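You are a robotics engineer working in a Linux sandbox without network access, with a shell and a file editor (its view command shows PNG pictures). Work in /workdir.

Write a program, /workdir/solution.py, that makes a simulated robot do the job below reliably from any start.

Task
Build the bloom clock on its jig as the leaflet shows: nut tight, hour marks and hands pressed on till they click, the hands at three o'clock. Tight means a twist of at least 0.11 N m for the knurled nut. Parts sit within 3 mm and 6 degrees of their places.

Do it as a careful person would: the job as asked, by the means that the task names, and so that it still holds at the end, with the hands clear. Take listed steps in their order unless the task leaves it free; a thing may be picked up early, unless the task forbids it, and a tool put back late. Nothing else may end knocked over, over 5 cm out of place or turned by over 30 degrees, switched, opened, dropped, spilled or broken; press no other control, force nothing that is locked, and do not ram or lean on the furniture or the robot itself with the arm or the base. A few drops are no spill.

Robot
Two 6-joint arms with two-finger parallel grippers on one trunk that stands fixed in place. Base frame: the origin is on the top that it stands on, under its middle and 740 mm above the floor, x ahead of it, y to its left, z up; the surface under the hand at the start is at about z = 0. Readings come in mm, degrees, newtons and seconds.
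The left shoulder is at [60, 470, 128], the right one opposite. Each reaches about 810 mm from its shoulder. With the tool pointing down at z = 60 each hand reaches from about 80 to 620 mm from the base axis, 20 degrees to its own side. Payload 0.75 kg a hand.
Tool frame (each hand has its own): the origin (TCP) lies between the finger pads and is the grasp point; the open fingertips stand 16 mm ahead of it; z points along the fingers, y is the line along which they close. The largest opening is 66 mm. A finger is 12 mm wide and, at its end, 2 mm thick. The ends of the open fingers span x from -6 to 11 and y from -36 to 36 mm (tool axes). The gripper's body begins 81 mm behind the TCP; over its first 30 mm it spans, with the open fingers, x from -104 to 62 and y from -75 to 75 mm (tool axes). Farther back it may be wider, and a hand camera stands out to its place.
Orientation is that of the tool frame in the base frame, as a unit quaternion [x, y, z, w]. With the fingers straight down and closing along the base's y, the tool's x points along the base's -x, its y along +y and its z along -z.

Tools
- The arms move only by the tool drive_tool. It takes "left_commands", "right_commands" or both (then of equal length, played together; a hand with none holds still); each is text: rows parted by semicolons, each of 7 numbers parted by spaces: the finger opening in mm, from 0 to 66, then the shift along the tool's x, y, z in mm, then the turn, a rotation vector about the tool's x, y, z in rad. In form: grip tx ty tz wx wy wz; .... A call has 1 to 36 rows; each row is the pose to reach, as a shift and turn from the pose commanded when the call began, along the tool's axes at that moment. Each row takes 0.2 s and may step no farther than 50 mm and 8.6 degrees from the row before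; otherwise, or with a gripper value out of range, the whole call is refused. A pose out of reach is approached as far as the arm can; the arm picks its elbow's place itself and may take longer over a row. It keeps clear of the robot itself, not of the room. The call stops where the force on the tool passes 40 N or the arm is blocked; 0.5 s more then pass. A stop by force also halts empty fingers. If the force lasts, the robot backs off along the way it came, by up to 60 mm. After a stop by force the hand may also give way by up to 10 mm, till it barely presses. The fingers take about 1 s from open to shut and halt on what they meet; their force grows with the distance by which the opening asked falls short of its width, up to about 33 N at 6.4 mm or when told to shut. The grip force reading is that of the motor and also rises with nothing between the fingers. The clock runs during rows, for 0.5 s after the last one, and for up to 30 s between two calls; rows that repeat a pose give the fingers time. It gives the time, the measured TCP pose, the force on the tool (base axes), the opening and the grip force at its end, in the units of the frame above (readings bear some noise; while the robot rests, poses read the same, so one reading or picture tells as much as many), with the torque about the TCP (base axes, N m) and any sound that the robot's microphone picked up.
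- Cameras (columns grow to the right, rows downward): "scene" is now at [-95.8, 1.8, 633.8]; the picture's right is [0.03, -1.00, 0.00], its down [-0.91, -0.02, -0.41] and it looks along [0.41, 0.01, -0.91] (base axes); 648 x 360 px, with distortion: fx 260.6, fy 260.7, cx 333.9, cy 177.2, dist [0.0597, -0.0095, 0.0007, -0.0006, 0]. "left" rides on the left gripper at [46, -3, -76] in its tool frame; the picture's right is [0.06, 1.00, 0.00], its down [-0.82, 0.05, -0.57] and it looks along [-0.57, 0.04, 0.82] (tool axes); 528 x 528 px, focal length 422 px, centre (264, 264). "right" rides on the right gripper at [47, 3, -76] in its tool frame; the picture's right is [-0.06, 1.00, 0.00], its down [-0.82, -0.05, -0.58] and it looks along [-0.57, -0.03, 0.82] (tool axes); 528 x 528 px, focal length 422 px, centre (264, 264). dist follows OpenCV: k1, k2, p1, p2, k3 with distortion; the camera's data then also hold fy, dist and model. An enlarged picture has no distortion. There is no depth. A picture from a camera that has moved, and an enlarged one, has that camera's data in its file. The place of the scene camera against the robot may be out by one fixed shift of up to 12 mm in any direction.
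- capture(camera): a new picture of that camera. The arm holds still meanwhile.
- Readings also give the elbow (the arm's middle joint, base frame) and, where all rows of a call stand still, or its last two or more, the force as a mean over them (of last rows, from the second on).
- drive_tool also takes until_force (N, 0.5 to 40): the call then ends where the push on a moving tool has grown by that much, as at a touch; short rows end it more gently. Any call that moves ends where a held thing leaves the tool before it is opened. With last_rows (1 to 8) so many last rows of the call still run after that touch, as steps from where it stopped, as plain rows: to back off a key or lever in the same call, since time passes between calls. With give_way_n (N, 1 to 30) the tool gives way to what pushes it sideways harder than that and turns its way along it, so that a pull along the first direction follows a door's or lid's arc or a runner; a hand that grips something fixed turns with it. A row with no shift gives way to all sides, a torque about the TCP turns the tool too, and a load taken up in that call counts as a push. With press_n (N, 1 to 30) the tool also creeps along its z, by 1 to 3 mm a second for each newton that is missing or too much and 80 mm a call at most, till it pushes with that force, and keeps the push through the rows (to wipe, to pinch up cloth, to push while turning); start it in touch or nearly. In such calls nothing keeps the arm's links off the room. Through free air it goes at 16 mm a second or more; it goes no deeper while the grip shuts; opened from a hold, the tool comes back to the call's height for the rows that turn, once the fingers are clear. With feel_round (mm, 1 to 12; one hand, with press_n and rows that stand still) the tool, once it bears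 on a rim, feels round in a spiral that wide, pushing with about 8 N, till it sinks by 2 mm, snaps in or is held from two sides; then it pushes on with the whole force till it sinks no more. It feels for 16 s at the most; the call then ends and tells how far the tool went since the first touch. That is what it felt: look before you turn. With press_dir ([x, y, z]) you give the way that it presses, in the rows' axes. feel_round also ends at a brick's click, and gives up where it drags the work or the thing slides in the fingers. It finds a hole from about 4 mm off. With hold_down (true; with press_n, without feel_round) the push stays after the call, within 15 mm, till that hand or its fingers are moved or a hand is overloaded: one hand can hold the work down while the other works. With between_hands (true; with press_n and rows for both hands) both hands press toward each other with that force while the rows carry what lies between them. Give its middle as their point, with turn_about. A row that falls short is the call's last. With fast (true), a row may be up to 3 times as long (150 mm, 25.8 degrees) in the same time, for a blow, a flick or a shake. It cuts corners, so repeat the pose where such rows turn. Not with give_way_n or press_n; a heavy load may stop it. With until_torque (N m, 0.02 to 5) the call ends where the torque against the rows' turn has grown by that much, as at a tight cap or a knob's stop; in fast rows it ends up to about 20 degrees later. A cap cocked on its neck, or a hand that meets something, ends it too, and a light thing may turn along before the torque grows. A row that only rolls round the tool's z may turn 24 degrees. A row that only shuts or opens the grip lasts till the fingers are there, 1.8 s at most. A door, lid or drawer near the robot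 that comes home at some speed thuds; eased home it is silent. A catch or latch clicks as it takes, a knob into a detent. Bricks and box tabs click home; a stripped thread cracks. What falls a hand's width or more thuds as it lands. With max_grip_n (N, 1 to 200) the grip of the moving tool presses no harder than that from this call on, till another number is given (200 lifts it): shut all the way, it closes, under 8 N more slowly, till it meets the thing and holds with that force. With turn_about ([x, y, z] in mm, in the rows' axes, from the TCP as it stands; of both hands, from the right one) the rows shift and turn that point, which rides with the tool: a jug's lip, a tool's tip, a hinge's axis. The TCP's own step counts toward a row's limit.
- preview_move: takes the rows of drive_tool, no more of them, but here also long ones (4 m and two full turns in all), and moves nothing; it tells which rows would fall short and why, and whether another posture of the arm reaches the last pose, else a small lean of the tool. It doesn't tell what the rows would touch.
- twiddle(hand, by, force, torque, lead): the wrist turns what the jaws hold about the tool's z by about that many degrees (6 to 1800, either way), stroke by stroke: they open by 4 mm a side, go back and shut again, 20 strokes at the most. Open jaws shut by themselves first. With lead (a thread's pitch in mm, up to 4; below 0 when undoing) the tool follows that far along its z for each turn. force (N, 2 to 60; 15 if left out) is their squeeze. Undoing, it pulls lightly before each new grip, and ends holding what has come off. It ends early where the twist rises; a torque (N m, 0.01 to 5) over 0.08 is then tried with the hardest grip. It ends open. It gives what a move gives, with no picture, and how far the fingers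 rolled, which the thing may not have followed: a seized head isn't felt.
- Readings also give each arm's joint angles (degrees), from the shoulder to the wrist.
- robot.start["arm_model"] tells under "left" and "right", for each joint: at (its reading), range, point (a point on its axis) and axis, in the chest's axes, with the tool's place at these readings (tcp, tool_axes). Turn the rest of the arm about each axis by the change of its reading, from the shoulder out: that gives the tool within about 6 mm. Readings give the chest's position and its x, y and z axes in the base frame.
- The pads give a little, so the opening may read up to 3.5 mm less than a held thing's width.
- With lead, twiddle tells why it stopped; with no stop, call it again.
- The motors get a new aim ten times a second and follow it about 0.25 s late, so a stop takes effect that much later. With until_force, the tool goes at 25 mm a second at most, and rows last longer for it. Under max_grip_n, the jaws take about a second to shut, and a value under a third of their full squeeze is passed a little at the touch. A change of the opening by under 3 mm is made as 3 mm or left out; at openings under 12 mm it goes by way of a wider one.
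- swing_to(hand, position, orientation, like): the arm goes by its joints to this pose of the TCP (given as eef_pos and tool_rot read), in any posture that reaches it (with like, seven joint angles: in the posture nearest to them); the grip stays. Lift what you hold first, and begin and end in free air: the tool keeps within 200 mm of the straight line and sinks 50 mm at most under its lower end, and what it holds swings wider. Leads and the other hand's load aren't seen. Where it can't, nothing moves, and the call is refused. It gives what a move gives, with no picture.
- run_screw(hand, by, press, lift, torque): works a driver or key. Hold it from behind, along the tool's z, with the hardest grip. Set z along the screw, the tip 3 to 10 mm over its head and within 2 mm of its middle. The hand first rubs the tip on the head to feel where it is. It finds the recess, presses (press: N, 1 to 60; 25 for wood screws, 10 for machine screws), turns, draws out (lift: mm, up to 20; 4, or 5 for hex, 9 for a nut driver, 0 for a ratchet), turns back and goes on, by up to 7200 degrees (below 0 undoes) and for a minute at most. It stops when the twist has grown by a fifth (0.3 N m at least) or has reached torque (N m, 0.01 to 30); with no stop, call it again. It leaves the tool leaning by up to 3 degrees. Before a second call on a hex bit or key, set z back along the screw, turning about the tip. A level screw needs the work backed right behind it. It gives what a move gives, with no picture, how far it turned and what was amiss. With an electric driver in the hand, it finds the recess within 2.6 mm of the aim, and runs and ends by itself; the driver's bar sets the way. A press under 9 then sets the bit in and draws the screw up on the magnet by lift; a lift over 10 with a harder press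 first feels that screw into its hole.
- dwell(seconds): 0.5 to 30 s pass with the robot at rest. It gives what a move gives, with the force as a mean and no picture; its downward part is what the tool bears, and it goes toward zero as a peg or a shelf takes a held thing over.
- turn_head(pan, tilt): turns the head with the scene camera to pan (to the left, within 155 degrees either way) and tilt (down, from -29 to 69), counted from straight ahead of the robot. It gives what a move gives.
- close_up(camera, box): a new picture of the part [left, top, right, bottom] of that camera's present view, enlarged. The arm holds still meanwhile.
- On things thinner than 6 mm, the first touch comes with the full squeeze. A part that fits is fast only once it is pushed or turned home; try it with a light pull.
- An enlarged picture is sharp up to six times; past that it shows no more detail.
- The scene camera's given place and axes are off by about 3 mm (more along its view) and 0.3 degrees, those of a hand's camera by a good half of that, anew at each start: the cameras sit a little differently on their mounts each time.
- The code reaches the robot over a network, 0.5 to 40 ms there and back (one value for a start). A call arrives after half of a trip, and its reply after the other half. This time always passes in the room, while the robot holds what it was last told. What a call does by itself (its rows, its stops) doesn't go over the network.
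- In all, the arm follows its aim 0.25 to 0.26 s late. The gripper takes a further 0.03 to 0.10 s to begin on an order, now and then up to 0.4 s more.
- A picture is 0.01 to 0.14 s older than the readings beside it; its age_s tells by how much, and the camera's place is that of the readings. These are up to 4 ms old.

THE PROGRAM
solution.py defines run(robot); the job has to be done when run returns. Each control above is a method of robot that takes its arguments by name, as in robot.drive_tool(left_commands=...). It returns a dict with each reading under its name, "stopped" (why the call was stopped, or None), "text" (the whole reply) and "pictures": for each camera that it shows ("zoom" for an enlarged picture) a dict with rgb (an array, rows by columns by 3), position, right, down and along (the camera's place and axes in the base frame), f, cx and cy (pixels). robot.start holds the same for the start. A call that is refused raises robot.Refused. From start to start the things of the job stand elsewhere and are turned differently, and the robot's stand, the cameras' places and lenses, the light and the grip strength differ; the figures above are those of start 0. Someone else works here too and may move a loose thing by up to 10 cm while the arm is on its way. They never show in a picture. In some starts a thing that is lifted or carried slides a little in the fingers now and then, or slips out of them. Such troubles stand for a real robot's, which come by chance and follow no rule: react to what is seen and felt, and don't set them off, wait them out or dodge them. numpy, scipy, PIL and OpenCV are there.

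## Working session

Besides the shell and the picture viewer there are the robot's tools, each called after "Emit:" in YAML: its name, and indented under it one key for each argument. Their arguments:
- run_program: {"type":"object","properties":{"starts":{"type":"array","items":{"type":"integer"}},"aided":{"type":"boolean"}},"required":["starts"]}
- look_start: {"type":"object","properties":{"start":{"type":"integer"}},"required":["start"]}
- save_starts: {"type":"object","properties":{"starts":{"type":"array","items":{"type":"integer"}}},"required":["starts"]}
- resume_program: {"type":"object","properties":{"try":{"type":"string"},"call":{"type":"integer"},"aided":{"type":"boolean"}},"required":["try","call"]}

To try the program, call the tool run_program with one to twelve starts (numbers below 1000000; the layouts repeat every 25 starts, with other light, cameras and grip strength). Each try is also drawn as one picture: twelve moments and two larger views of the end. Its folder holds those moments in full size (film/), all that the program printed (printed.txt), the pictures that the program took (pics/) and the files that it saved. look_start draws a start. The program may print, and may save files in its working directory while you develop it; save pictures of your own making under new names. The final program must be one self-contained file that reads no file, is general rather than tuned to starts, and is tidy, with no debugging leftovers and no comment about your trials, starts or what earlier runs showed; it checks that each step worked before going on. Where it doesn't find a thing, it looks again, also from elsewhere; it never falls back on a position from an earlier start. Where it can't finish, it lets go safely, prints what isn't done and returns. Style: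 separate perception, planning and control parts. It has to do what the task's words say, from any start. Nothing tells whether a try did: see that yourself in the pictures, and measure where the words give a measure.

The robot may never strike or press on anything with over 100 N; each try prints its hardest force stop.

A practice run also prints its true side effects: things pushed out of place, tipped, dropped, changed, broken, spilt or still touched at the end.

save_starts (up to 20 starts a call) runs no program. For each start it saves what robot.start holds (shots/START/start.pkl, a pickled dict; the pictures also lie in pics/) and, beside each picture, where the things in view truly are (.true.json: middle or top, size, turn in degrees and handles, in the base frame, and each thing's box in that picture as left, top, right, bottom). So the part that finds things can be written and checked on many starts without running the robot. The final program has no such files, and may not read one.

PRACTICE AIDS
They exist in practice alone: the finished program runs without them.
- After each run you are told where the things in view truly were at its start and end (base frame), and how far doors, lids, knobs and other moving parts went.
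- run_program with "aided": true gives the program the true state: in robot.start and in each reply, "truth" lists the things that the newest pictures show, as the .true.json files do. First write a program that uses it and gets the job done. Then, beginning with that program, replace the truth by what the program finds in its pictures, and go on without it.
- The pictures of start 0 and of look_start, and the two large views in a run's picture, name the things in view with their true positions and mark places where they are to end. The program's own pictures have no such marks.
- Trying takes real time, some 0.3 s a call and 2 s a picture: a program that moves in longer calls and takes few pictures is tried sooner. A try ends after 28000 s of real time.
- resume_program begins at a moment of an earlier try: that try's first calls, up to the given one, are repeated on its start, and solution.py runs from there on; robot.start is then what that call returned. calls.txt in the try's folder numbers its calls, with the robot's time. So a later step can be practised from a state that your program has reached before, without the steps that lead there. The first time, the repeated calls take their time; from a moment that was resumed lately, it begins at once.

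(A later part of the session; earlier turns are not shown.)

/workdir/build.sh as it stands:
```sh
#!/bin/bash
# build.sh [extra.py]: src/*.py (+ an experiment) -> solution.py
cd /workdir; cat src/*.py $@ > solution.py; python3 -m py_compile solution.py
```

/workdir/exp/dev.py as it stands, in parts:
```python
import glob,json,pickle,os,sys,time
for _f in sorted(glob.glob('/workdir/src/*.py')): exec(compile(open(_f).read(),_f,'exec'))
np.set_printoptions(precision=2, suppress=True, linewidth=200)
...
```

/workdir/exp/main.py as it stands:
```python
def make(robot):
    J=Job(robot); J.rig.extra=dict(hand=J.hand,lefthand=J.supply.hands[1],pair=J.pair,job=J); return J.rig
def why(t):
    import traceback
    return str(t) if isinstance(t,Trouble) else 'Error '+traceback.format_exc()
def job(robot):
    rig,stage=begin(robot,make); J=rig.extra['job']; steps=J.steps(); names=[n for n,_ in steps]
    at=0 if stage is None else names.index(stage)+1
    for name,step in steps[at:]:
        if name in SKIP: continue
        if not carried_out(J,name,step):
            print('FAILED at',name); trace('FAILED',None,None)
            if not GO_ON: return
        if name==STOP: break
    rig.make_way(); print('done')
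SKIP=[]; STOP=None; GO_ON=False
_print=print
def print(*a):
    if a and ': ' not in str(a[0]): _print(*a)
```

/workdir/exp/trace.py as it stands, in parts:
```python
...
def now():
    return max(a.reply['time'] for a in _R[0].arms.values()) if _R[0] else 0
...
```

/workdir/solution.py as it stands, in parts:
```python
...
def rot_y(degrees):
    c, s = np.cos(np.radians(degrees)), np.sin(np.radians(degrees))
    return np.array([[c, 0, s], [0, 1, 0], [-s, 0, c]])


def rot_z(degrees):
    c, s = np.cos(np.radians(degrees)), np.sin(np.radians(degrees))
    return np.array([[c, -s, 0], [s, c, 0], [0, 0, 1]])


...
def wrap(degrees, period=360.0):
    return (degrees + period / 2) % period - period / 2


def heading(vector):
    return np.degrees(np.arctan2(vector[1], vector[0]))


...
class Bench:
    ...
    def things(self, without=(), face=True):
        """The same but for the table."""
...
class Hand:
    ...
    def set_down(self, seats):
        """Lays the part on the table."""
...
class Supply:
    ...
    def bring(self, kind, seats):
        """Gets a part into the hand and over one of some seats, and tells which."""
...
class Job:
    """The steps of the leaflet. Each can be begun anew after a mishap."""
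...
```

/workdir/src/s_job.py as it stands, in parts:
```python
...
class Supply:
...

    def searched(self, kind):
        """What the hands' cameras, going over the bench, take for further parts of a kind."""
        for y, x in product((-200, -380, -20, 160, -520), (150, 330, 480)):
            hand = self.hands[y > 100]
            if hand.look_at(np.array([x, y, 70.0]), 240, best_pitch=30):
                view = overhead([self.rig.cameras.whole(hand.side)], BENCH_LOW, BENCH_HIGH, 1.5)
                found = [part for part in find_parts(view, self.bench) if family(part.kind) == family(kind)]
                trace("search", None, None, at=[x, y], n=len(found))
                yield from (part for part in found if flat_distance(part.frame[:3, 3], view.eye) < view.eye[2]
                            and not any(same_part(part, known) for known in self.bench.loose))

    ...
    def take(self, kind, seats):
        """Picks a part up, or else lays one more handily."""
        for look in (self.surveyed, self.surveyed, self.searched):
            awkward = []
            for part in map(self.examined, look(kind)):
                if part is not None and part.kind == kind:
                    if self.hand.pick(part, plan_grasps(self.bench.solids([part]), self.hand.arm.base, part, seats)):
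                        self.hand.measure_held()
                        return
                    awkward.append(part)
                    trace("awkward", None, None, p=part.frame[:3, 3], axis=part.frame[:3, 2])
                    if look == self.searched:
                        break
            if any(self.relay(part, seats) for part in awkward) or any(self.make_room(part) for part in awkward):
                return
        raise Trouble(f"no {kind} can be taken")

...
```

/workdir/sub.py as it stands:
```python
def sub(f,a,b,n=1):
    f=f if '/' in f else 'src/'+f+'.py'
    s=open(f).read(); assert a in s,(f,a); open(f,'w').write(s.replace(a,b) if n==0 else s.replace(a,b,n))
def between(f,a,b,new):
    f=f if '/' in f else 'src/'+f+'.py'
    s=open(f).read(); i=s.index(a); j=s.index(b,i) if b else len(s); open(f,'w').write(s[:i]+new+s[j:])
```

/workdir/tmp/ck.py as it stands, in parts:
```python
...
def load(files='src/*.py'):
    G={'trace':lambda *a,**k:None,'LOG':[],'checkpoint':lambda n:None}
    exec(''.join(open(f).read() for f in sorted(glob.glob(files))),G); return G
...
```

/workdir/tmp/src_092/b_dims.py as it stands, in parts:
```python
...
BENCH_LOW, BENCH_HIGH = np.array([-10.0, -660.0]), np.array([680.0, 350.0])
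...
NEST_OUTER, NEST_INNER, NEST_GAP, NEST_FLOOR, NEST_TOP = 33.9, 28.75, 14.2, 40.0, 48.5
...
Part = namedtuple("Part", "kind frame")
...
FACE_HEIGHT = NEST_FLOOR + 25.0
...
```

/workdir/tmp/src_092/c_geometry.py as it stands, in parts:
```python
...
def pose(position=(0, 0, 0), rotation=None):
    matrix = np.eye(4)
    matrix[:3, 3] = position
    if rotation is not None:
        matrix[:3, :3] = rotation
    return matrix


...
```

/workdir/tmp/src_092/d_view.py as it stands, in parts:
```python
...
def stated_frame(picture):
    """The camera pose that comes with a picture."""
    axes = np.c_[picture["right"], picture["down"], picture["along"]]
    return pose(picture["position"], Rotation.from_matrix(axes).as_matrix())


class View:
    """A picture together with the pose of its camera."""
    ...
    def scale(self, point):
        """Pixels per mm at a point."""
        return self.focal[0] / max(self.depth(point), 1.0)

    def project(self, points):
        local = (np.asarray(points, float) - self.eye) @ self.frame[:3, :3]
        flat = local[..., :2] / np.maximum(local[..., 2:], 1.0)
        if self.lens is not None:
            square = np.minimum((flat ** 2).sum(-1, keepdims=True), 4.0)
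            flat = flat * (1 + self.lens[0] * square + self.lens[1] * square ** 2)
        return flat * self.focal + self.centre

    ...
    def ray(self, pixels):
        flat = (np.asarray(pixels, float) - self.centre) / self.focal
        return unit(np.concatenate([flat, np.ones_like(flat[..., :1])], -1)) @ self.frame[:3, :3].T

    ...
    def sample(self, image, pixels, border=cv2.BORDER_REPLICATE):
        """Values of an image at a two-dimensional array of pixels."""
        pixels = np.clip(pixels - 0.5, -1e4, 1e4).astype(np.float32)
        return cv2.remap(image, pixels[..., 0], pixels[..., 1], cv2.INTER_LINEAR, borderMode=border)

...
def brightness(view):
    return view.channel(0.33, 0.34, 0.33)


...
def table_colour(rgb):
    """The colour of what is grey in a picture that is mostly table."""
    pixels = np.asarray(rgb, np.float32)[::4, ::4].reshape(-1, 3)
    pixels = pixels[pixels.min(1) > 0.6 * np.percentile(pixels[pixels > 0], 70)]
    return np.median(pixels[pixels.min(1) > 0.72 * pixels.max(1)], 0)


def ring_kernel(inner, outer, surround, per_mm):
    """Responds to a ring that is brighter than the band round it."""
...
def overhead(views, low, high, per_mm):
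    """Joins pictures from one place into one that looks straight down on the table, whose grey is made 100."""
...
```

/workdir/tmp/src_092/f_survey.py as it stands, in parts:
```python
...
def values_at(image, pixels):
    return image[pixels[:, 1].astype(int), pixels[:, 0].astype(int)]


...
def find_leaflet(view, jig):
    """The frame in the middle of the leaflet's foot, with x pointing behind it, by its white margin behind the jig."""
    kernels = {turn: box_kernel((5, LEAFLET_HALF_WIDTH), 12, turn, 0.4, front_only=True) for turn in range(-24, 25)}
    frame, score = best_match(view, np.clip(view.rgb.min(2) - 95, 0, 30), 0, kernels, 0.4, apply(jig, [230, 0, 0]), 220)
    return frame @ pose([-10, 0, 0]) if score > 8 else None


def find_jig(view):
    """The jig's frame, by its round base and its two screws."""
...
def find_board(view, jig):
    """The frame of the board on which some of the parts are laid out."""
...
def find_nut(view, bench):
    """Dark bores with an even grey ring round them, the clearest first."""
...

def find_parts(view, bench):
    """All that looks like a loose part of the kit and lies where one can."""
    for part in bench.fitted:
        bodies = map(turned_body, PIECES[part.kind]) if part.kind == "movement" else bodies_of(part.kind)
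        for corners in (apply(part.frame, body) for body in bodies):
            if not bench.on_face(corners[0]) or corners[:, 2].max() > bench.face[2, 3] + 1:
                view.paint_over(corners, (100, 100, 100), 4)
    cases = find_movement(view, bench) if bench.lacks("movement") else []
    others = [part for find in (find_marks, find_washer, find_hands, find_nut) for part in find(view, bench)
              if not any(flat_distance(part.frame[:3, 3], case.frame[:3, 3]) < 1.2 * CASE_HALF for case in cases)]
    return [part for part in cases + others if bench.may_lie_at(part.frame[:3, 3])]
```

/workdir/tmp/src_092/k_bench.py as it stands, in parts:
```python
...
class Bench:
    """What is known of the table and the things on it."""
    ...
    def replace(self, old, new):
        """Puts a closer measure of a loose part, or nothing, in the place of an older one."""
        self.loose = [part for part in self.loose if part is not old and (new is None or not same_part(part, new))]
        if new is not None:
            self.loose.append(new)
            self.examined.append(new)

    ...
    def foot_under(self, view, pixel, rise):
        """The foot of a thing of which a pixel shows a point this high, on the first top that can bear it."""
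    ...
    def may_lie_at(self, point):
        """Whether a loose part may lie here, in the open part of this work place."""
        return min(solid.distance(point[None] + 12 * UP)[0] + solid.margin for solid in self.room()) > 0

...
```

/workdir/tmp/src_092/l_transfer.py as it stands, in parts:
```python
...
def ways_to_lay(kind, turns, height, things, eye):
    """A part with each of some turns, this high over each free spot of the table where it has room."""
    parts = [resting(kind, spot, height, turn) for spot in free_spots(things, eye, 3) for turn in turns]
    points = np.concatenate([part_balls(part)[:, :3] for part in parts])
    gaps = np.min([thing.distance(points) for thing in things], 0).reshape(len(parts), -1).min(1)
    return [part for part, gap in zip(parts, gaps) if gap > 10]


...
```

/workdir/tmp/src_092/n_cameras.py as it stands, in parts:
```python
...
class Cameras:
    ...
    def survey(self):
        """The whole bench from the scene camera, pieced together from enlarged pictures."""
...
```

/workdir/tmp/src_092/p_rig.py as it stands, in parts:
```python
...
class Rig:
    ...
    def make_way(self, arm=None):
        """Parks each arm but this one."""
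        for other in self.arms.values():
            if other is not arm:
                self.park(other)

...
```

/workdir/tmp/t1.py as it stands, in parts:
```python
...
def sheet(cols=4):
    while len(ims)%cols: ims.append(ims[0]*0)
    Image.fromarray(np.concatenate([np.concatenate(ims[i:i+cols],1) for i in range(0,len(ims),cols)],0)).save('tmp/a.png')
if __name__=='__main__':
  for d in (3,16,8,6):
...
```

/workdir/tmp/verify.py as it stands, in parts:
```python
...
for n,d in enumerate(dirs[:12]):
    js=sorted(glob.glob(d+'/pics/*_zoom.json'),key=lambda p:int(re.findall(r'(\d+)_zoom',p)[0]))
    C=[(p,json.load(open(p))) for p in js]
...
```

```bash
cd /workdir; sed -n '/^def kinds_like/,/^def measure_seated/p' src/g_close.py; sed -n 1,75p src/d_view.py
```

```text
def kinds_like(kind):
    return [other for other in PIECES if family(other) == family(kind)]


def ways_to_lie(part):
    """How a part that was found roughly may truly lie on a level top."""
    kind, frame = part
    if kind in (*MARKS, "nut"):
        turns = [np.eye(3), rot_y(180)] + [rot_z(way) @ rot_y(tilt) for tilt in (44, 90) for way in range(0, 360, 15) if kind in MARKS]
        return [resting(size, middle_of(part), corners_of(part)[:, 2].min(), turn) for size in kinds_like(kind) for turn in turns]
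    turns = [0] if kind in ROUND else np.arange(-9, 9.1, 1.5)
    return [Part(size, frame @ pose(rotation=rot_z(turn))) for size in kinds_like(kind) for turn in turns]


def ways_to_fall(part):
    """How a part that was found roughly may lie or lean in any way."""
    if part.kind in BLADE_LENGTH:
        ways = [way for way in range(0, 360, 4) if abs(wrap(way - heading(part.frame[:3, 0]), 180)) < 35]
        turns = [rot_z(way) @ rot_y(dip) @ rot_x(roll) for way in ways for dip in range(-45, 31, 15) for roll in range(0, 360, 45)]
    else:
        tilts = range(0, {"washer": 91, "movement": 31}.get(part.kind, 181), 15)
        axes = [rot_z(way) @ rot_y(tilt) for tilt in tilts
                for way in np.linspace(0, 360, int(24 * np.sin(np.radians(tilt))) + 1, endpoint=False)]
        turns = [axis @ rot_z(spin) for axis in axes for spin in ([0] if part.kind in ROUND else range(0, 90, 6))]
    parts = [Part(size, pose(rotation=turn)) for size in kinds_like(part.kind) for turn in turns]
    return [Part(other.kind, shifted(other.frame, centre_of(part) - centre_of(other))) for other in parts]


def ways_to_turn(part):
    """How a part may have turned about its axis."""
    spins = [0] if part.kind in ROUND else np.arange(-24, 24.1, 2)
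    return [Part(part.kind, part.frame @ pose(rotation=rot_z(spin))) for spin in spins]


def ways_to_slide(part):
    """How a part may have slid down between the fingers."""
    return [Part(part.kind, shifted(part.frame, -depth * UP)) for depth in range(0, 17 if part.kind == "movement" else 7, 2)]


def ways_to_ride(nut):
    """How the nut may stand if the clock has since ridden up onto the nest's brackets, or has come down from there."""
    return [Part(nut.kind, shifted(nut.frame, way * (NEST_TOP - NEST_FLOOR) * UP)) for way in (0, -1, -0.5, 0.5, 1)]


def ways_to_pivot(part, closing):
    """How a part may have turned between fingers that close along a direction."""
    middle = pose(middle_of(part))
    pivots = [middle @ nudge(np.r_[0, 0, 0, angle * closing]) @ inverse(middle) for angle in range(-28, 29, 4)]
    return [Part(kind, pivot @ frame) for pivot in pivots for kind, frame in ways_to_turn(part)]


def fit_part(view, guesses, reach, tilt=0.0, held=False):
    """The kind and the fit of the best of some guesses.

    The part is sought within reach across the line of sight, and its axis within the tilt.
    Unless it is held, it keeps the height that was guessed.
    """
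    found = [(search_outline(view, outline_of(guess.kind), guess.frame, reach), guess) for guess in guesses]
    found.sort(key=lambda item: -evidence(item[0]))
    fits = []
    for (frame, _, _), (kind, guess) in found[:4]:
        if not held:
            frame = pose(view.on_plane(view.project(frame[:3, 3]), guess[2, 3]), frame[:3, :3])
        lean = max(tilt, 5.0 if abs(frame[2, 2]) < 0.9 and len(guesses) > 1 else 0.0)
        spin = 0.0 if kind in ROUND else 3.0
        fits.append((kind, fit_outline([view], outline_of(kind), frame, (2, 2, 2 * held, lean, lean, spin))))
    LOG[:] = [(round(f.share, 2), k[:2], round(angle_between(f.frame[:3, 2], UP))) for k, f in fits]
    return max(fits, key=lambda item: evidence(item[1]))


def measure_part(view, guesses, reach, tilt=0.0, held=False):
    """The best of some guesses, fitted to a picture; None if none of them fits."""
    kind, fit = fit_part(view, guesses, reach, tilt, held)
    return Part(kind, fit.frame) if fit.share > 0.6 else None


def measure_lying(view, part):
    """The kind and the fit of a part that was found roughly, if it lies on a level top, be that higher or lower than was thought."""
    kind, fit = fit_part(view, ways_to_lie(part), 16 if part.kind == "movement" else 10)
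    turns = (0, 0, 0 if kind in ROUND else 3) if abs(fit.frame[2, 2]) > 0.97 else (4, 4, 0)
    free = fit_outline([view], outline_of(kind), fit.frame, (8, 8, 8, *turns))
    LOG.append(("free", round(fit.share, 2), round(free.share, 2), round(free.frame[2, 3] - fit.frame[2, 3], 1)))
    on_other_top = abs(free.frame[2, 3] - fit.frame[2, 3]) > 2.5 and free.frame[2, 3] > -1.5
    return kind, free if kind != "movement" and on_other_top and free.share > max(fit.share, 0.8) else fit


def crossing(eyes, points):
    """Where the lines from some eyes through some points come nearest to each other."""
    across = [np.eye(3) - np.outer(ray, ray) for ray in unit(np.subtract(points, eyes))]
    return np.linalg.solve(sum(across), sum(matrix @ eye for matrix, eye in zip(across, eyes)))


def measure_fallen(views, part):
    """The kind and the fit of a part that lies or leans in any way, from two pictures."""
    def sought(view, guess):
        return search_outline(view, outline_of(guess.kind), guess.frame, 16, 1.1)

    def fitted(kind, found):
        outline, spreads = outline_of(kind), np.array([4, 4, 4, 12, 12, 12 * (kind not in ROUND)])
        frame = pose(crossing([view.eye for view in views], [fit.frame[:3, 3] for fit in found]), found[0].frame[:3, :3])
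        frame = fit_outline(views, outline, frame, spreads, (3, 2, 1.2, 0.8)).frame
        return Fit(frame, *np.mean([fit_outline([view], outline, frame, spreads / 8)[1:] for view in views], 0))

    first = sorted(((sought(views[0], guess), guess) for guess in ways_to_fall(part)), key=lambda item: -item[0].share)
    both = [(guess.kind, [fit, sought(views[1], guess)]) for fit, guess in first[:150]]
    both.sort(key=lambda item: -sum(fit.share for fit in item[1]))
    fits = [(kind, fitted(kind, found)) for kind, found in both[:16]]
    LOG[:] = [(round(f.share, 2), k[:2], round(angle_between(f.frame[:3, 2], UP))) for k, f in fits]
    return max(fits, key=lambda item: item[1].share)


def measure_on_rim(views, part):
    """The kind and the fit of a nut that stands on its rim; before the painting, that can't be told."""
    floor = corners_of(part)[:, 2].min()
    guesses = [resting(part.kind, middle_of(part), floor, rot_z(way) @ rot_y(90)) for way in range(0, 360, 10)]
    fits = [fit_part(view, guesses, 12)[1] for view in views if floor < NEST_FLOOR]
    return part.kind, max(fits, key=lambda fit: fit.share, default=Fit(part.frame, 0.0, 0))


def measure_loose(views, part):
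    """How a part that was found roughly lies; None if that is not plain from one picture, or not made out in two."""
    kind, fit = max((measure_lying(view, part) for view in views), key=lambda item: item[1].share)
    if fit.share < 0.84 and len(views) > 1:
        other_kind, other = (measure_on_rim if part.kind == "nut" else measure_fallen)(views, part)
        if other.share > fit.share + 0.08:
            kind, fit = other_kind, other
    return levelled(Part(kind, fit.frame)) if fit.share > (0.68 if len(views) > 1 else 0.84) else None


def measure_cap(view, mark):
    """An upright mark, as it is seen by its top alone; None if it is not there."""
    outline = partial(cap_outline, mark.kind)
    frame, share, _ = fit_outline([view], outline, search_outline(view, outline, mark.frame, 4).frame, (1, 1, 1, 0, 0, 0))
    top = view.project(apply(frame, circle(3, height_of(mark.kind))))
    golden = view.sample(gold_mask(view).astype(np.float32), top[None]).mean()
    LOG[:] = [share, golden]
    return Part(mark.kind, frame) if share > 0.8 and golden > 0.5 else None


def measure_again(view, part):
    """A loose part that has been examined, as it is seen from where the hand is about to take it; None if it is not there."""
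    seen = measure_part(view, [part], 4, 0.0 if abs(part.frame[2, 2]) > 0.97 else 2.0)
    return measure_cap(view, part) if seen is None and part.kind in MARKS and part.frame[2, 2] > 0.97 else seen


def measure_seated(view, part):

# ======================================================================================
# Perception: pictures
# ======================================================================================

def stated_frame(picture):
    """The camera pose that comes with a picture."""
    axes = np.c_[picture["right"], picture["down"], picture["along"]]
    return pose(picture["position"], Rotation.from_matrix(axes).as_matrix())


class View:
    """A picture together with the pose of its camera."""

    def __init__(self, picture, frame):
        self.rgb = np.asarray(picture["rgb"], np.float32)
        self.size = np.array(self.rgb.shape[1::-1])
        self.focal = np.array([picture["f"], picture.get("fy", picture["f"])], float)
        self.centre = np.array([picture["cx"], picture["cy"]], float)
        self.lens = picture.get("dist")
        self.stated = stated_frame(picture)
        self.frame = frame
        self.covers = []
        self.channels = {}

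    @property
    def eye(self):
        return self.frame[:3, 3]

    def depth(self, points):
        return (np.asarray(points, float) - self.eye) @ self.frame[:3, 2]

    def scale(self, point):
        """Pixels per mm at a point."""
        return self.focal[0] / max(self.depth(point), 1.0)

    def project(self, points):
        local = (np.asarray(points, float) - self.eye) @ self.frame[:3, :3]
        flat = local[..., :2] / np.maximum(local[..., 2:], 1.0)
        if self.lens is not None:
            square = np.minimum((flat ** 2).sum(-1, keepdims=True), 4.0)
            flat = flat * (1 + self.lens[0] * square + self.lens[1] * square ** 2)
        return flat * self.focal + self.centre

    def shows(self, pixels, margin=0.0):
        return np.all((pixels > margin) & (pixels < self.size - margin), axis=-1)

    def cover(self, corners):
        """Notes a convex body that is in the way, such as a finger."""
        self.covers.append(ConvexHull(corners).equations)

    def hidden(self, points):
        result = np.zeros(len(points), bool)
        for planes in self.covers:
            rates = (points - self.eye) @ planes[:, :3].T
            cuts = -(planes @ np.r_[self.eye, 1]) / np.where(rates == 0, 1e-9, rates)
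            result |= np.where(rates < 0, cuts, 0).max(1) < np.where(rates < 0, 1, cuts).min(1)
        return result

    def overlaps(self, points, corners):
        """Which points show within the outline of a convex body, before or behind it."""
        hull = cv2.convexHull(self.project(corners).astype(np.float32))[:, 0]
        sides = np.roll(hull, -1, 0) - hull
        return np.all(((self.project(points)[:, None] - hull) * sides[:, ::-1] * [-1, 1]).sum(2) > 0, axis=1)

    def ray(self, pixels):
        flat = (np.asarray(pixels, float) - self.centre) / self.focal
        return unit(np.concatenate([flat, np.ones_like(flat[..., :1])], -1)) @ self.frame[:3, :3].T

    def on_plane(self, pixels, height):
        ray = self.ray(pixels)
        return self.eye + ray * (height - self.eye[2]) / ray[..., 2:]

    def sample(self, image, pixels, border=cv2.BORDER_REPLICATE):
        """Values of an image at a two-dimensional array of pixels."""
```

```bash
cd /workdir; cat > tmp/odd.py <<'EOF'
import sys,glob,json,re,pickle,numpy as np,cv2
from PIL import Image
src=''.join(open(f).read() for f in sorted(glob.glob('/workdir/src/*.py')))
LOG=[]
def trace(*a,**k): pass
exec(src)
def pic(p):
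    c=json.load(open(p)); c['rgb']=np.array(Image.open(p.replace('.json','.png')).convert('RGB')); return c
def surveys(d):
    fs={int(re.findall(r'(\d+)_',p.split('/')[-1])[0]):p for p in glob.glob(d+'/pics/*.json')}
    for k in sorted(fs):
        if fs[k].endswith('scene.json'):
            run=[]
            while k+1+len(run) in fs and fs[k+1+len(run)].endswith('zoom.json'): run.append(fs[k+1+len(run)])
            if len(run)>=12: yield k,fs[k],run[:15]
def over(wp,tps):
    P=pic(wp); cast=table_colour(P['rgb'])
    def V(p):
        v=View(p,stated_frame(p)); v.rgb*=cast.mean()/cast; return v
    whole=V(P); tiles=[]
    for tp in tps:
        tile=V(pic(tp))
        grid = np.stack(np.meshgrid(*(np.arange(4.0, length - 4, 4) for length in tile.size)), -1)
        same = whole.sample(whole.rgb, whole.project(tile.eye + 500 * tile.ray(grid)))
        tile.rgb *= np.median(same / np.maximum(tile.sample(tile.rgb, grid), 1)); tiles.append(tile)
    return overhead(tiles,BENCH_LOW,BENCH_HIGH,1.5)
def local_std(view):
    light=brightness(view); k=ring_kernel(0,10,1,1.5).clip(0)
    detail=np.abs(light-cv2.medianBlur(np.clip(light,0,255).astype(np.uint8),61))
    return cv2.filter2D(detail,-1,k)
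if __name__=='__main__':
    S=list(surveys('runs/092_start190')); print([s[0] for s in S])
    v=over(*[s for s in S if s[0]==290][0][1:])
    a=np.clip(v.rgb*1.6,0,255).astype(np.uint8); s=local_std(v); p=v.project([190,-170,11]).astype(int); print(p,s[p[1]-8:p[1]+8,p[0]-8:p[0]+8].max())
    b=cv2.applyColorMap(np.clip(s*8,0,255).astype(np.uint8),cv2.COLORMAP_JET)[...,::-1]
    Image.fromarray(np.hstack([a,b])).resize((1600,547)).save('tmp/a.png')
EOF
python3 tmp/odd.py; sed -n 88,100p src/d_view.py;  sed -n 120,168p src/d_view.py; sed -n '/^def merged/,/^def /p' src/*.py; sed -n '/^def resting/,/^def /p;/^def same_part/,/^def /p' src/c_geometry.py
```

```text
[13, 79, 99, 143, 195, 239, 274, 290, 346, 362, 417, 433, 488, 504, 558, 574, 628, 644, 698, 714, 893, 930, 971, 1010, 1049, 1090, 1127, 1165, 1205, 1255, 1277, 1324, 1364, 1397, 1431, 1486, 1537]
[783 727] 1.3179086
    def paint_over(self, corners, colour, spare):
        """Blots out a convex body, and so many pixels round it."""
        hull = cv2.convexHull(self.project(corners).astype(np.int32))
        cv2.fillConvexPoly(self.rgb, hull, colour)
        cv2.polylines(self.rgb, [hull], True, colour, 2 * spare + 1)
        self.channels = {}

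    def channel(self, *weights):
        """A weighted sum of red, green and blue."""
        if weights not in self.channels:
            self.channels[weights] = self.rgb @ np.array(weights, np.float32)
        return self.channels[weights]


def brightness(view):
    return view.channel(0.33, 0.34, 0.33)


def darkness(view):
    return view.channel(-0.33, -0.34, -0.33)


def woodness(view):
    return view.channel(1, 0, -1.1)


def goldness(view):
    return view.channel(0, 1, -1.55)


def redness(view):
    return view.channel(1, -1.6, 0)


def tealness(view):
    return view.channel(-1.3, 0.7, 0.3)


def yellow_share(view):
    """Near 0 on the table, about 0.5 on wood and over 0.7 on gold."""
    return 1 - (view.rgb[..., 2] + 2) / (view.rgb[..., 0] + 2)


def table_colour(rgb):
    """The colour of what is grey in a picture that is mostly table."""
    pixels = np.asarray(rgb, np.float32)[::4, ::4].reshape(-1, 3)
    pixels = pixels[pixels.min(1) > 0.6 * np.percentile(pixels[pixels > 0], 70)]
    return np.median(pixels[pixels.min(1) > 0.72 * pixels.max(1)], 0)


def ring_kernel(inner, outer, surround, per_mm):
    """Responds to a ring that is brighter than the band round it."""
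    steps = np.arange(-int((outer + surround + 1) * per_mm), int((outer + surround + 1) * per_mm) + 1) / per_mm
    radius = np.hypot(*np.meshgrid(steps, steps))

    def band(low, high):
        weight = np.clip((radius - low) * per_mm + 0.5, 0, 1) * np.clip((high - radius) * per_mm + 0.5, 0, 1)
        return weight / weight.sum()

    return (band(inner, outer) - band(outer, outer + surround)).astype(np.float32)


def merged(bench, found, eye):
    """The loose parts, from those found in a new picture and those known before; a tipped nut may not show in one."""
    solids, parts = bench.solids(bench.loose), list(found)
    for old in bench.loose:
        near = [new for new in parts if same_part(new, old)]
        hidden = not in_sight(solids, eye, middle_of(old) + 3 * UP, 0) or not in_sight(solids, eye + [0, 0, -40], middle_of(old), 0)
        if near and bench.is_examined(old) or hidden or old.kind == "nut" and tilt_of(old.frame) > 15:
            parts = [new for new in parts if not any(new is other for other in near)] + [old]
    return parts


def plan_looks(solids, base, target, distance, opening, avoid=(), best_pitch=0):
def same_part(one, other):
    return family(one.kind) == family(other.kind) and flat_distance(middle_of(one), middle_of(other)) < 8


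def off_the_hour(part, seat):
```

View /workdir/tmp/a.png

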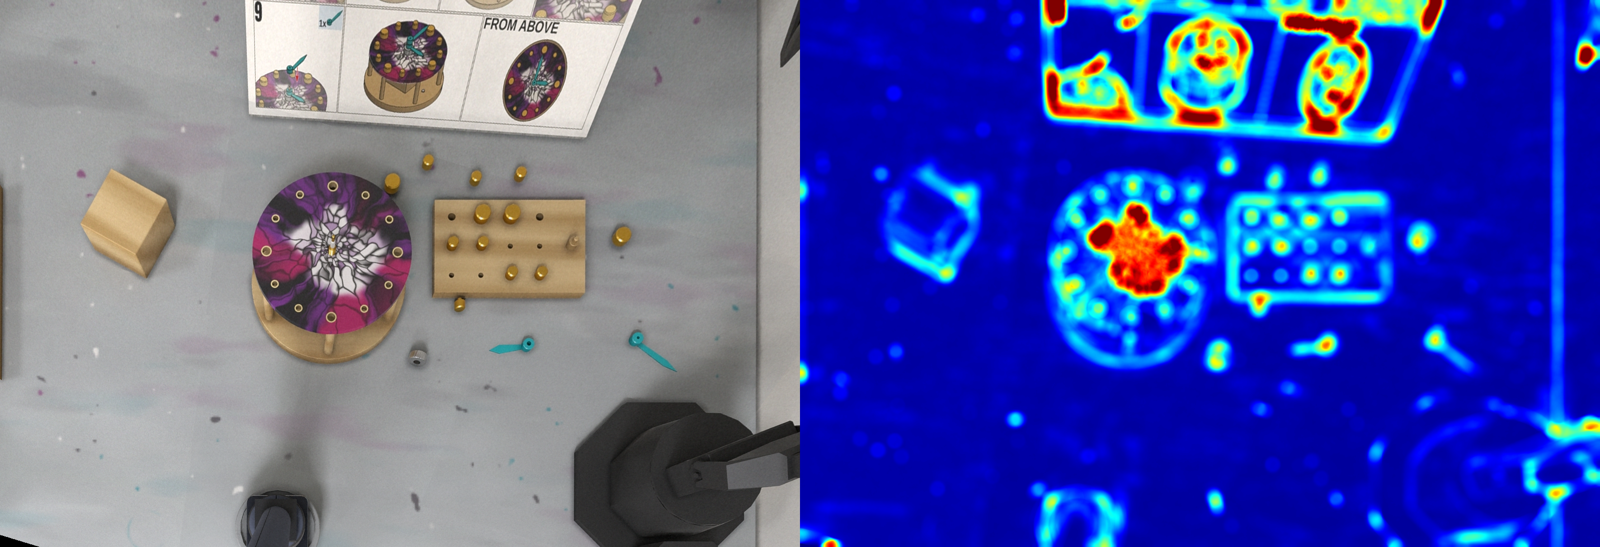

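```bash
cd /workdir; cat > tmp/ed.py <<'EOF'
from sub import *
sub('src/f_survey.py','''def find_parts(view, bench):''','''def find_tipped_nut(view, bench):
    """Grey spots with sharp edges that nothing known accounts for, the clearest few; a nut on its rim is one."""
    per_mm, light = view.scale(np.zeros(3)), brightness(view)
    grey = cv2.erode((view.rgb.min(2) > 0.7 * view.rgb.max(2)).astype(np.uint8), np.ones((3, 3)))
    edges = np.abs(cv2.GaussianBlur(light, (0, 0), 0.5 * per_mm) - cv2.GaussianBlur(light, (0, 0), 1.5 * per_mm))
    strength = cv2.filter2D(np.minimum(edges, 10) * grey, -1, np.maximum(ring_kernel(0, 12, 1, per_mm), 0))
    peaks = np.argwhere((strength == cv2.dilate(strength, np.ones((41, 41)))) & (strength > 1.5))[:, ::-1] + 0.5
    feet = [bench.foot_under(view, pixel, 11) for pixel in peaks[np.argsort(-values_at(strength, peaks))]]
    LOG[:] = [(foot[:2].round(), round(float(s), 1)) for foot, s in zip(feet, -np.sort(-values_at(strength, peaks))) if foot[2] < NEST_FLOOR and bench.may_lie_at(foot)]
    return [Part("nut", pose(foot)) for foot in feet if foot[2] < NEST_FLOOR and bench.may_lie_at(foot)][:5]


def find_parts(view, bench):''')
EOF
PYTHONPATH=. python3 tmp/ed.py; cat > tmp/odd2.py <<'EOF'
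import sys; sys.path.insert(0,'tmp')
from odd import *
import odd
for d in sorted(glob.glob('runs/092_*')):
    S=list(surveys(d))
    for s in [s for s in S if 170<s[0]<400][:(3 if '190' in d else 1)]:
        v=over(*s[1:]); b=Bench(); b.jig=find_jig(v)
        if b.jig is None:
            b.jig=find_jig(over(*S[0][1:]))
        b.leaflet=find_leaflet(v,b.jig); b.board=find_board(v,b.jig)
        b.face=pose([*b.jig[:2,3],FACE_HEIGHT],b.jig[:3,:3])
        odd.find_tipped_nut(v,b)
        print(d[-3:],s[0],'flat',[p.frame[:2,3].round().tolist() for p in find_nut(v,b) if b.may_lie_at(p.frame[:3,3])],[(a.astype(int).tolist(),q) for a,q in odd.LOG[:6]])
EOF
python3 tmp/odd2.py
```

```text
166 196 flat [[114.0, -157.0]] [([306, 103], 8.3), ([317, 141], 8.2), ([344, 142], 8.2), ([292, 131], 8.1), ([449, 247], 4.8), ([473, 79], 4.6)]
168 205 flat [[121.0, -165.0]] [([290, 132], 8.3), ([345, 145], 8.2), ([321, 159], 8.2), ([272, 120], 8.1), ([635, 235], 6.6), ([517, 210], 4.5)]
172 205 flat [[207.0, -170.0]] [([443, 184], 8.0), ([412, 164], 8.0), ([465, 169], 7.9), ([538, -26], 4.2), ([540, -52], 4.2), ([540, 136], 4.1)]
174 191 flat [[252.0, -270.0]] [([450, 71], 8.3), ([485, 85], 8.2), ([505, 65], 8.1), ([585, -9], 4.5), ([586, -26], 4.4), ([589, -169], 4.1)]
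179 201 flat [[192.0, -180.0]] [([388, 170], 8.1), ([418, 196], 8.0), ([441, 182], 8.0), ([370, 156], 7.9), ([511, -70], 4.3), ([637, -329], 4.3)]
185 206 flat [[271.0, -265.0]] [([322, 96], 8.4), ([352, 126], 8.4), ([376, 113], 8.3), ([-9, 45], 5.0), ([588, 23], 4.9), ([589, -124], 4.7)]
187 196 flat [[270.0, -250.0]] [([358, 221], 8.5), ([395, 233], 8.4), ([413, 214], 8.3), ([666, -203], 5.4), ([506, 41], 4.8), ([-11, 46], 4.7)]
190 195 flat [[231.0, -179.0]] [([393, 181], 8.3), ([432, 193], 8.1), ([447, 171], 8.1), ([637, -432], 4.6), ([667, -444], 4.5), ([519, -147], 4.4)]
190 239 flat [[231.0, -179.0]] [([637, -433], 4.6), ([526, -68], 4.4), ([534, 26], 4.4), ([667, -444], 4.4), ([519, -147], 4.3), ([508, -302], 4.3)]
190 274 flat [] [([526, -68], 4.5), ([637, -432], 4.4), ([667, -444], 4.4), ([519, -146], 4.4), ([509, -298], 4.3), ([513, -228], 4.2)]
194 198 flat [[176.0, -222.0]] [([237, 205], 8.4), ([275, 222], 8.2), ([293, 202], 8.1), ([667, 279], 6.6), ([543, 80], 4.6), ([547, -73], 4.2)]
198 194 flat [[289.0, -266.0]] [([330, 107], 8.3), ([384, 117], 8.2), ([362, 132], 8.1), ([667, -424], 5.5), ([534, -302], 4.6), ([152, -649], 4.6)]
201 191 flat [[173.0, -243.0]] [([229, 142], 8.3), ([235, 183], 8.3), ([211, 170], 8.2), ([262, 187], 8.2), ([-11, 48], 4.6), ([532, -17], 4.4)]
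207 203 flat [[178.0, -278.0]] [([399, 102], 8.3), ([370, 72], 8.3), ([422, 89], 8.2), ([372, 105], 8.2), ([576, -54], 4.5), ([586, -199], 4.5)]
```

```bash
cd /workdir; cat > tmp/ed.py <<'EOF'
from sub import *
sub('src/f_survey.py','''    strength = cv2.filter2D(np.minimum(edges, 10) * grey, -1, np.maximum(ring_kernel(0, 12, 1, per_mm), 0))
''','''    kernel = ring_kernel(0, 15, 12, per_mm)
    strength = cv2.filter2D(np.minimum(edges, 10) * grey, -1, kernel + 2 * np.minimum(kernel, 0))
''')
sub('src/f_survey.py','(strength > 1.5)','(strength > 0.3)')
EOF
PYTHONPATH=. python3 tmp/ed.py; sed -i 's/170<s\[0\]<400\]\[:(3/170<s[0]<400][:(5/' tmp/odd2.py; python3 tmp/odd2.py
```

```text
166 196 flat [[114.0, -157.0]] [([114, -155], 1.2), ([39, -166], 0.8), ([228, 172], 0.4)]
168 205 flat [[121.0, -165.0]] [([122, -162], 0.8), ([264, 242], 0.4)]
172 205 flat [[207.0, -170.0]] [([206, -168], 1.4), ([390, 257], 0.7), ([38, -173], 0.5)]
174 191 flat [[252.0, -270.0]] [([251, -267], 1.9), ([86, -226], 0.8), ([446, 172], 0.3)]
179 201 flat [[192.0, -180.0]] [([192, -178], 2.1), ([41, -168], 1.1), ([148, 79], 0.7), ([360, 270], 0.6), ([150, -224], 0.6), ([184, 299], 0.6)]
185 206 flat [[271.0, -265.0]] [([269, -262], 2.4), ([90, -220], 1.2), ([199, 34], 0.7), ([205, -275], 0.6), ([235, 256], 0.6), ([402, 192], 0.5)]
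187 196 flat [[270.0, -250.0]] [([268, -248], 2.6), ([87, -166], 1.1), ([194, 84], 0.7), ([230, 303], 0.6), ([359, 326], 0.6), ([203, -225], 0.5)]
190 195 flat [[231.0, -179.0]] [([230, -176], 1.5), ([45, -172], 0.4)]
190 239 flat [[231.0, -179.0]] [([230, -178], 1.5), ([45, -170], 0.4)]
190 274 flat [] [([227, -174], 0.8), ([45, -174], 0.5)]
190 290 flat [] [([227, -175], 0.8), ([44, -172], 0.4)]
190 346 flat [] [([226, -174], 0.8), ([45, -174], 0.4)]
194 198 flat [[176.0, -222.0]] [([42, -172], 1.2), ([173, -221], 0.8), ([150, 76], 0.6), ([667, 285], 0.6), ([244, 311], 0.6), ([47, -321], 0.4)]
198 194 flat [[289.0, -266.0]] [([287, -263], 1.9), ([94, -222], 0.6), ([310, 211], 0.5)]
201 191 flat [[173.0, -243.0]] [([36, -168], 0.4), ([178, 218], 0.3), ([141, 204], 0.3)]
207 203 flat [[178.0, -278.0]] [([177, -275], 1.4), ([90, -216], 1.1), ([338, 175], 0.7), ([197, 30], 0.6), ([233, 250], 0.5), ([617, -511], 0.4)]
```

```bash
cd /workdir; cat > tmp/ed.py <<'EOF'
from sub import *
sub('src/f_survey.py','(strength > 0.3)','(strength > 0.2)')
sub('src/s_job.py','''    def searched(self, kind):''','''    def suspected(self, kind):
        """What the scene camera can't make out, but may be a nut that has fallen onto its rim."""
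        if kind == "nut":
            self.rig.make_way()
            yield from find_tipped_nut(self.rig.cameras.survey(), self.bench)

    def searched(self, kind):''')
sub('src/s_job.py','(self.surveyed, self.surveyed, self.searched)','(self.surveyed, self.surveyed, self.suspected, self.searched)')
sub('src/s_job.py','if look == self.searched:','if look != self.surveyed:')
EOF
PYTHONPATH=. python3 tmp/ed.py; sed -n 118,153p src/q_hand.py; sed -n 196,216p src/l_transfer.py; sed -n '/^def resting/,/^$/p' src/*.py; sed -n '/def put_away/,/^$/p' src/s_job.py; sed -n 60,80p exp/trace.py
```

```text
        return np.linalg.norm(change[:3, 3]) < 2 and turn_size(change) < 4

    def seat_among(self, seats):
        """The best of some seats for the part as it is held, if it can be brought to any."""
        return plan_seating(self.bench.solids(), self.arm.base, self.held, seats, 0.8)[1]

    def hover(self, seats):
        """Carries the part to over the best of some seats, and tells which that is."""
        seat = self.seat_among(seats)
        if seat is None:
            raise Trouble(f"the {self.held.kind} can't be brought to its place as it is held")
        self.travel(posture(self.arm.base, hover_over(seat @ inverse(self.held.frame), GATES[self.held.kind][0][0] + 14)))
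        return seat

    def set_down(self, seats):
        """Lays the part on the table."""
        seat = self.hover(seats)
        with suppress(Trouble):
            self.measure_held()
        self.arm.slide(shifted(seat @ inverse(self.held.frame), 4 * UP))
        self.arm.sink(max(self.height_over(seat), 0))
        part = self.let_go()
        self.bench.loose.append(resting(part.kind, middle_of(part), 0, part.frame[:3, :3]))

    def lower(self, seat):
        """Threads the part into or onto what takes it, and lets it down as far as it goes without force."""
        arm, kind = self.arm, self.held.kind
        # What the camera judges least well is how far away a thing is, so further tries aim beyond and short.
        for beyond in (0.0, 0.6, -0.6):
            if self.thread(seat, shifted(seat, beyond * unit(arm.tool[:3, :3] @ SIGHT * [1, 1, 0]))):
                return
            arm.slide(shifted(arm.tool, 4 * UP))
            if not self.measure_held():
                break
        raise Trouble(f"the {kind} does not go into its place")

    turns = [rot_z(way) for way in range(0, 360, 45 if kind in BLADE_LENGTH else 360)]
    return ways_to_lay(kind, turns + [rot_z(way) @ rot_y(90) for way in range(0, 360, 45) if kind in MARKS], 0, things, eye)


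def ways_to_tip(held, things, eye):
    """Ways to let go of a part, as it is held, just over the table."""
    turns = [rot_z(way) @ tipping @ held.frame[:3, :3] for way in range(0, 360, 45) for tipping in TIPPINGS]
    return ways_to_lay(held.kind, turns, 1.5, things, eye)


def plan_stopovers(bench, eye, base, kind, seats, without=()):
    """Ways to lay a part on the table from which an arm can take it on to one of the seats, with a cost each."""
    solids, parts = bench.solids(without), ways_to_rest(kind, bench.things(without), eye)
    stops = [(cheapest(plan_grasps(solids, base, part, seats))[0], part.frame) for part in parts]
    return [(cost, frame) for cost, frame in stops if cost < np.inf]
def resting(kind, middle, floor, turn):
    """A part that rests on a top with this turn, with its middle over a place."""
    frame = pose(middle, turn) @ pose(-GRIPS[kind].middle * UP)
    return Part(kind, shifted(frame, (floor - corners_of(Part(kind, frame))[:, 2].min()) * UP))

    def put_away(self, hand):
        """Lays a held part on a free spot: so that it stays, best of all upright, or else tipped as far upright as may be."""
        things = self.bench.things()
        seats = [(tilt_of(part.frame) / 15, part.frame) for part in ways_to_rest(hand.held.kind, things, self.eye)]
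        if hand.seat_among(seats) is None:
            seats = [(upset(part), part.frame) for part in ways_to_tip(hand.held, things, self.eye)]
        hand.set_down(seats)

    r=rob.dwell(seconds=0.5)
    state={k:{n:_plain(v) for n,v in o.__dict__.items() if isinstance(v,ok) and n not in('arms','extra')} for k,o in _holders(rig).items()}
    run=os.path.basename(os.getcwd())
    pickle.dump(dict(name=name,start=dict(rob.start),calls=rob.calls,time=r['time'],n=len(_T),state=state),open(f'/workdir/ckpt/{run}_{rob.calls}_{r["time"]:.1f}.pkl','wb'))
    open('trace.txt','a').write(f'== checkpoint {name} call {rob.calls} t={r["time"]:.1f}\n')
def begin(robot,make=None):
    rob=_Proxy(robot); t=robot.start['time']; ck=None
    if t>1:
        s=os.getcwd().split('_')[-1]; s=[p for p in os.path.basename(os.getcwd()).split('_') if p.startswith('start')][0]
        fs=sorted(glob.glob(f'/workdir/ckpt/*_{s}_*.pkl'),key=lambda f:abs(float(f[:-4].split('_')[-1])-t))
        ck=pickle.load(open(fs[0],'rb')); rob.start=ck['start']; rob.calls=ck['calls']; _T.extend([0]*ck['n']); print('resumed',fs[0],t)
    rig=(make or Rig)(rob); _R[0]=rig
    if ck:
        memo={}
        for k,o in _holders(rig).items(): o.__dict__.update(_fancy(ck['state'].get(k,{}),memo))
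        for a in rig.arms.values(): a.take(robot.start)
    return rig,ck and ck['name']

def run(robot):
    import traceback
    try: job(robot)
```

```bash
cd /workdir; cat > exp/rim.py <<'EOF'
START=int([p for p in os.path.basename(os.getcwd()).split('_') if p.startswith('start')][0][5:]) if 'start' in os.getcwd() else 0
_fn=Job.fit_nut
_st=[0]
_ft=find_tipped_nut
def find_tipped_nut(view,bench):
    r=_ft(view,bench); _print('  suspects',[(a.astype(int).tolist(),q) for a,q in LOG[:5]]); trace('suspects',view,None); return r
def _nut(self):
    b,h=self.bench,self.hand
    while _st[0]<3:
        _st[0]+=1
        w=(START*37+_st[0]*60)%360
        spots=ways_to_lay('nut',[rot_z(a)@rot_y(90) for a in range(0,360,15)],0,b.things([p for p in b.loose if p.kind=='nut']),self.supply.eye)
        stops=[(abs(wrap(heading(p.frame[:3,2])-w,180))/3,p.frame) for p in spots]
        stops=sorted(stops,key=lambda s:s[0])[:12]
        seat=self.supply.bring('nut',stops)
        h.set_down([(0,seat)])
        at=b.loose[-1]; b.loose=[p for p in b.loose if p.kind!='nut']
        _print('laid',at.frame[:3,3].round(),'way',round(heading(at.frame[:3,2])),'t',now())
    _fn(self)
Job.fit_nut=_nut
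STOP='nut'
def print(*a): _print(*a)
EOF
./build.sh exp/trace.py exp/main.py exp/rim.py; sed -n '/^def ways_to_lay/,/^def /p' src/l_transfer.py
```

```text
def ways_to_lay(kind, turns, height, things, eye):
    """A part with each of some turns, this high over each free spot of the table where it has room."""
    parts = [resting(kind, spot, height, turn) for spot in free_spots(things, eye, 3) for turn in turns]
    points = np.concatenate([part_balls(part)[:, :3] for part in parts])
    gaps = np.min([thing.distance(points) for thing in things], 0).reshape(len(parts), -1).min(1)
    return [part for part, gap in zip(parts, gaps) if gap > 10]


def ways_to_rest(kind, things, eye):
```

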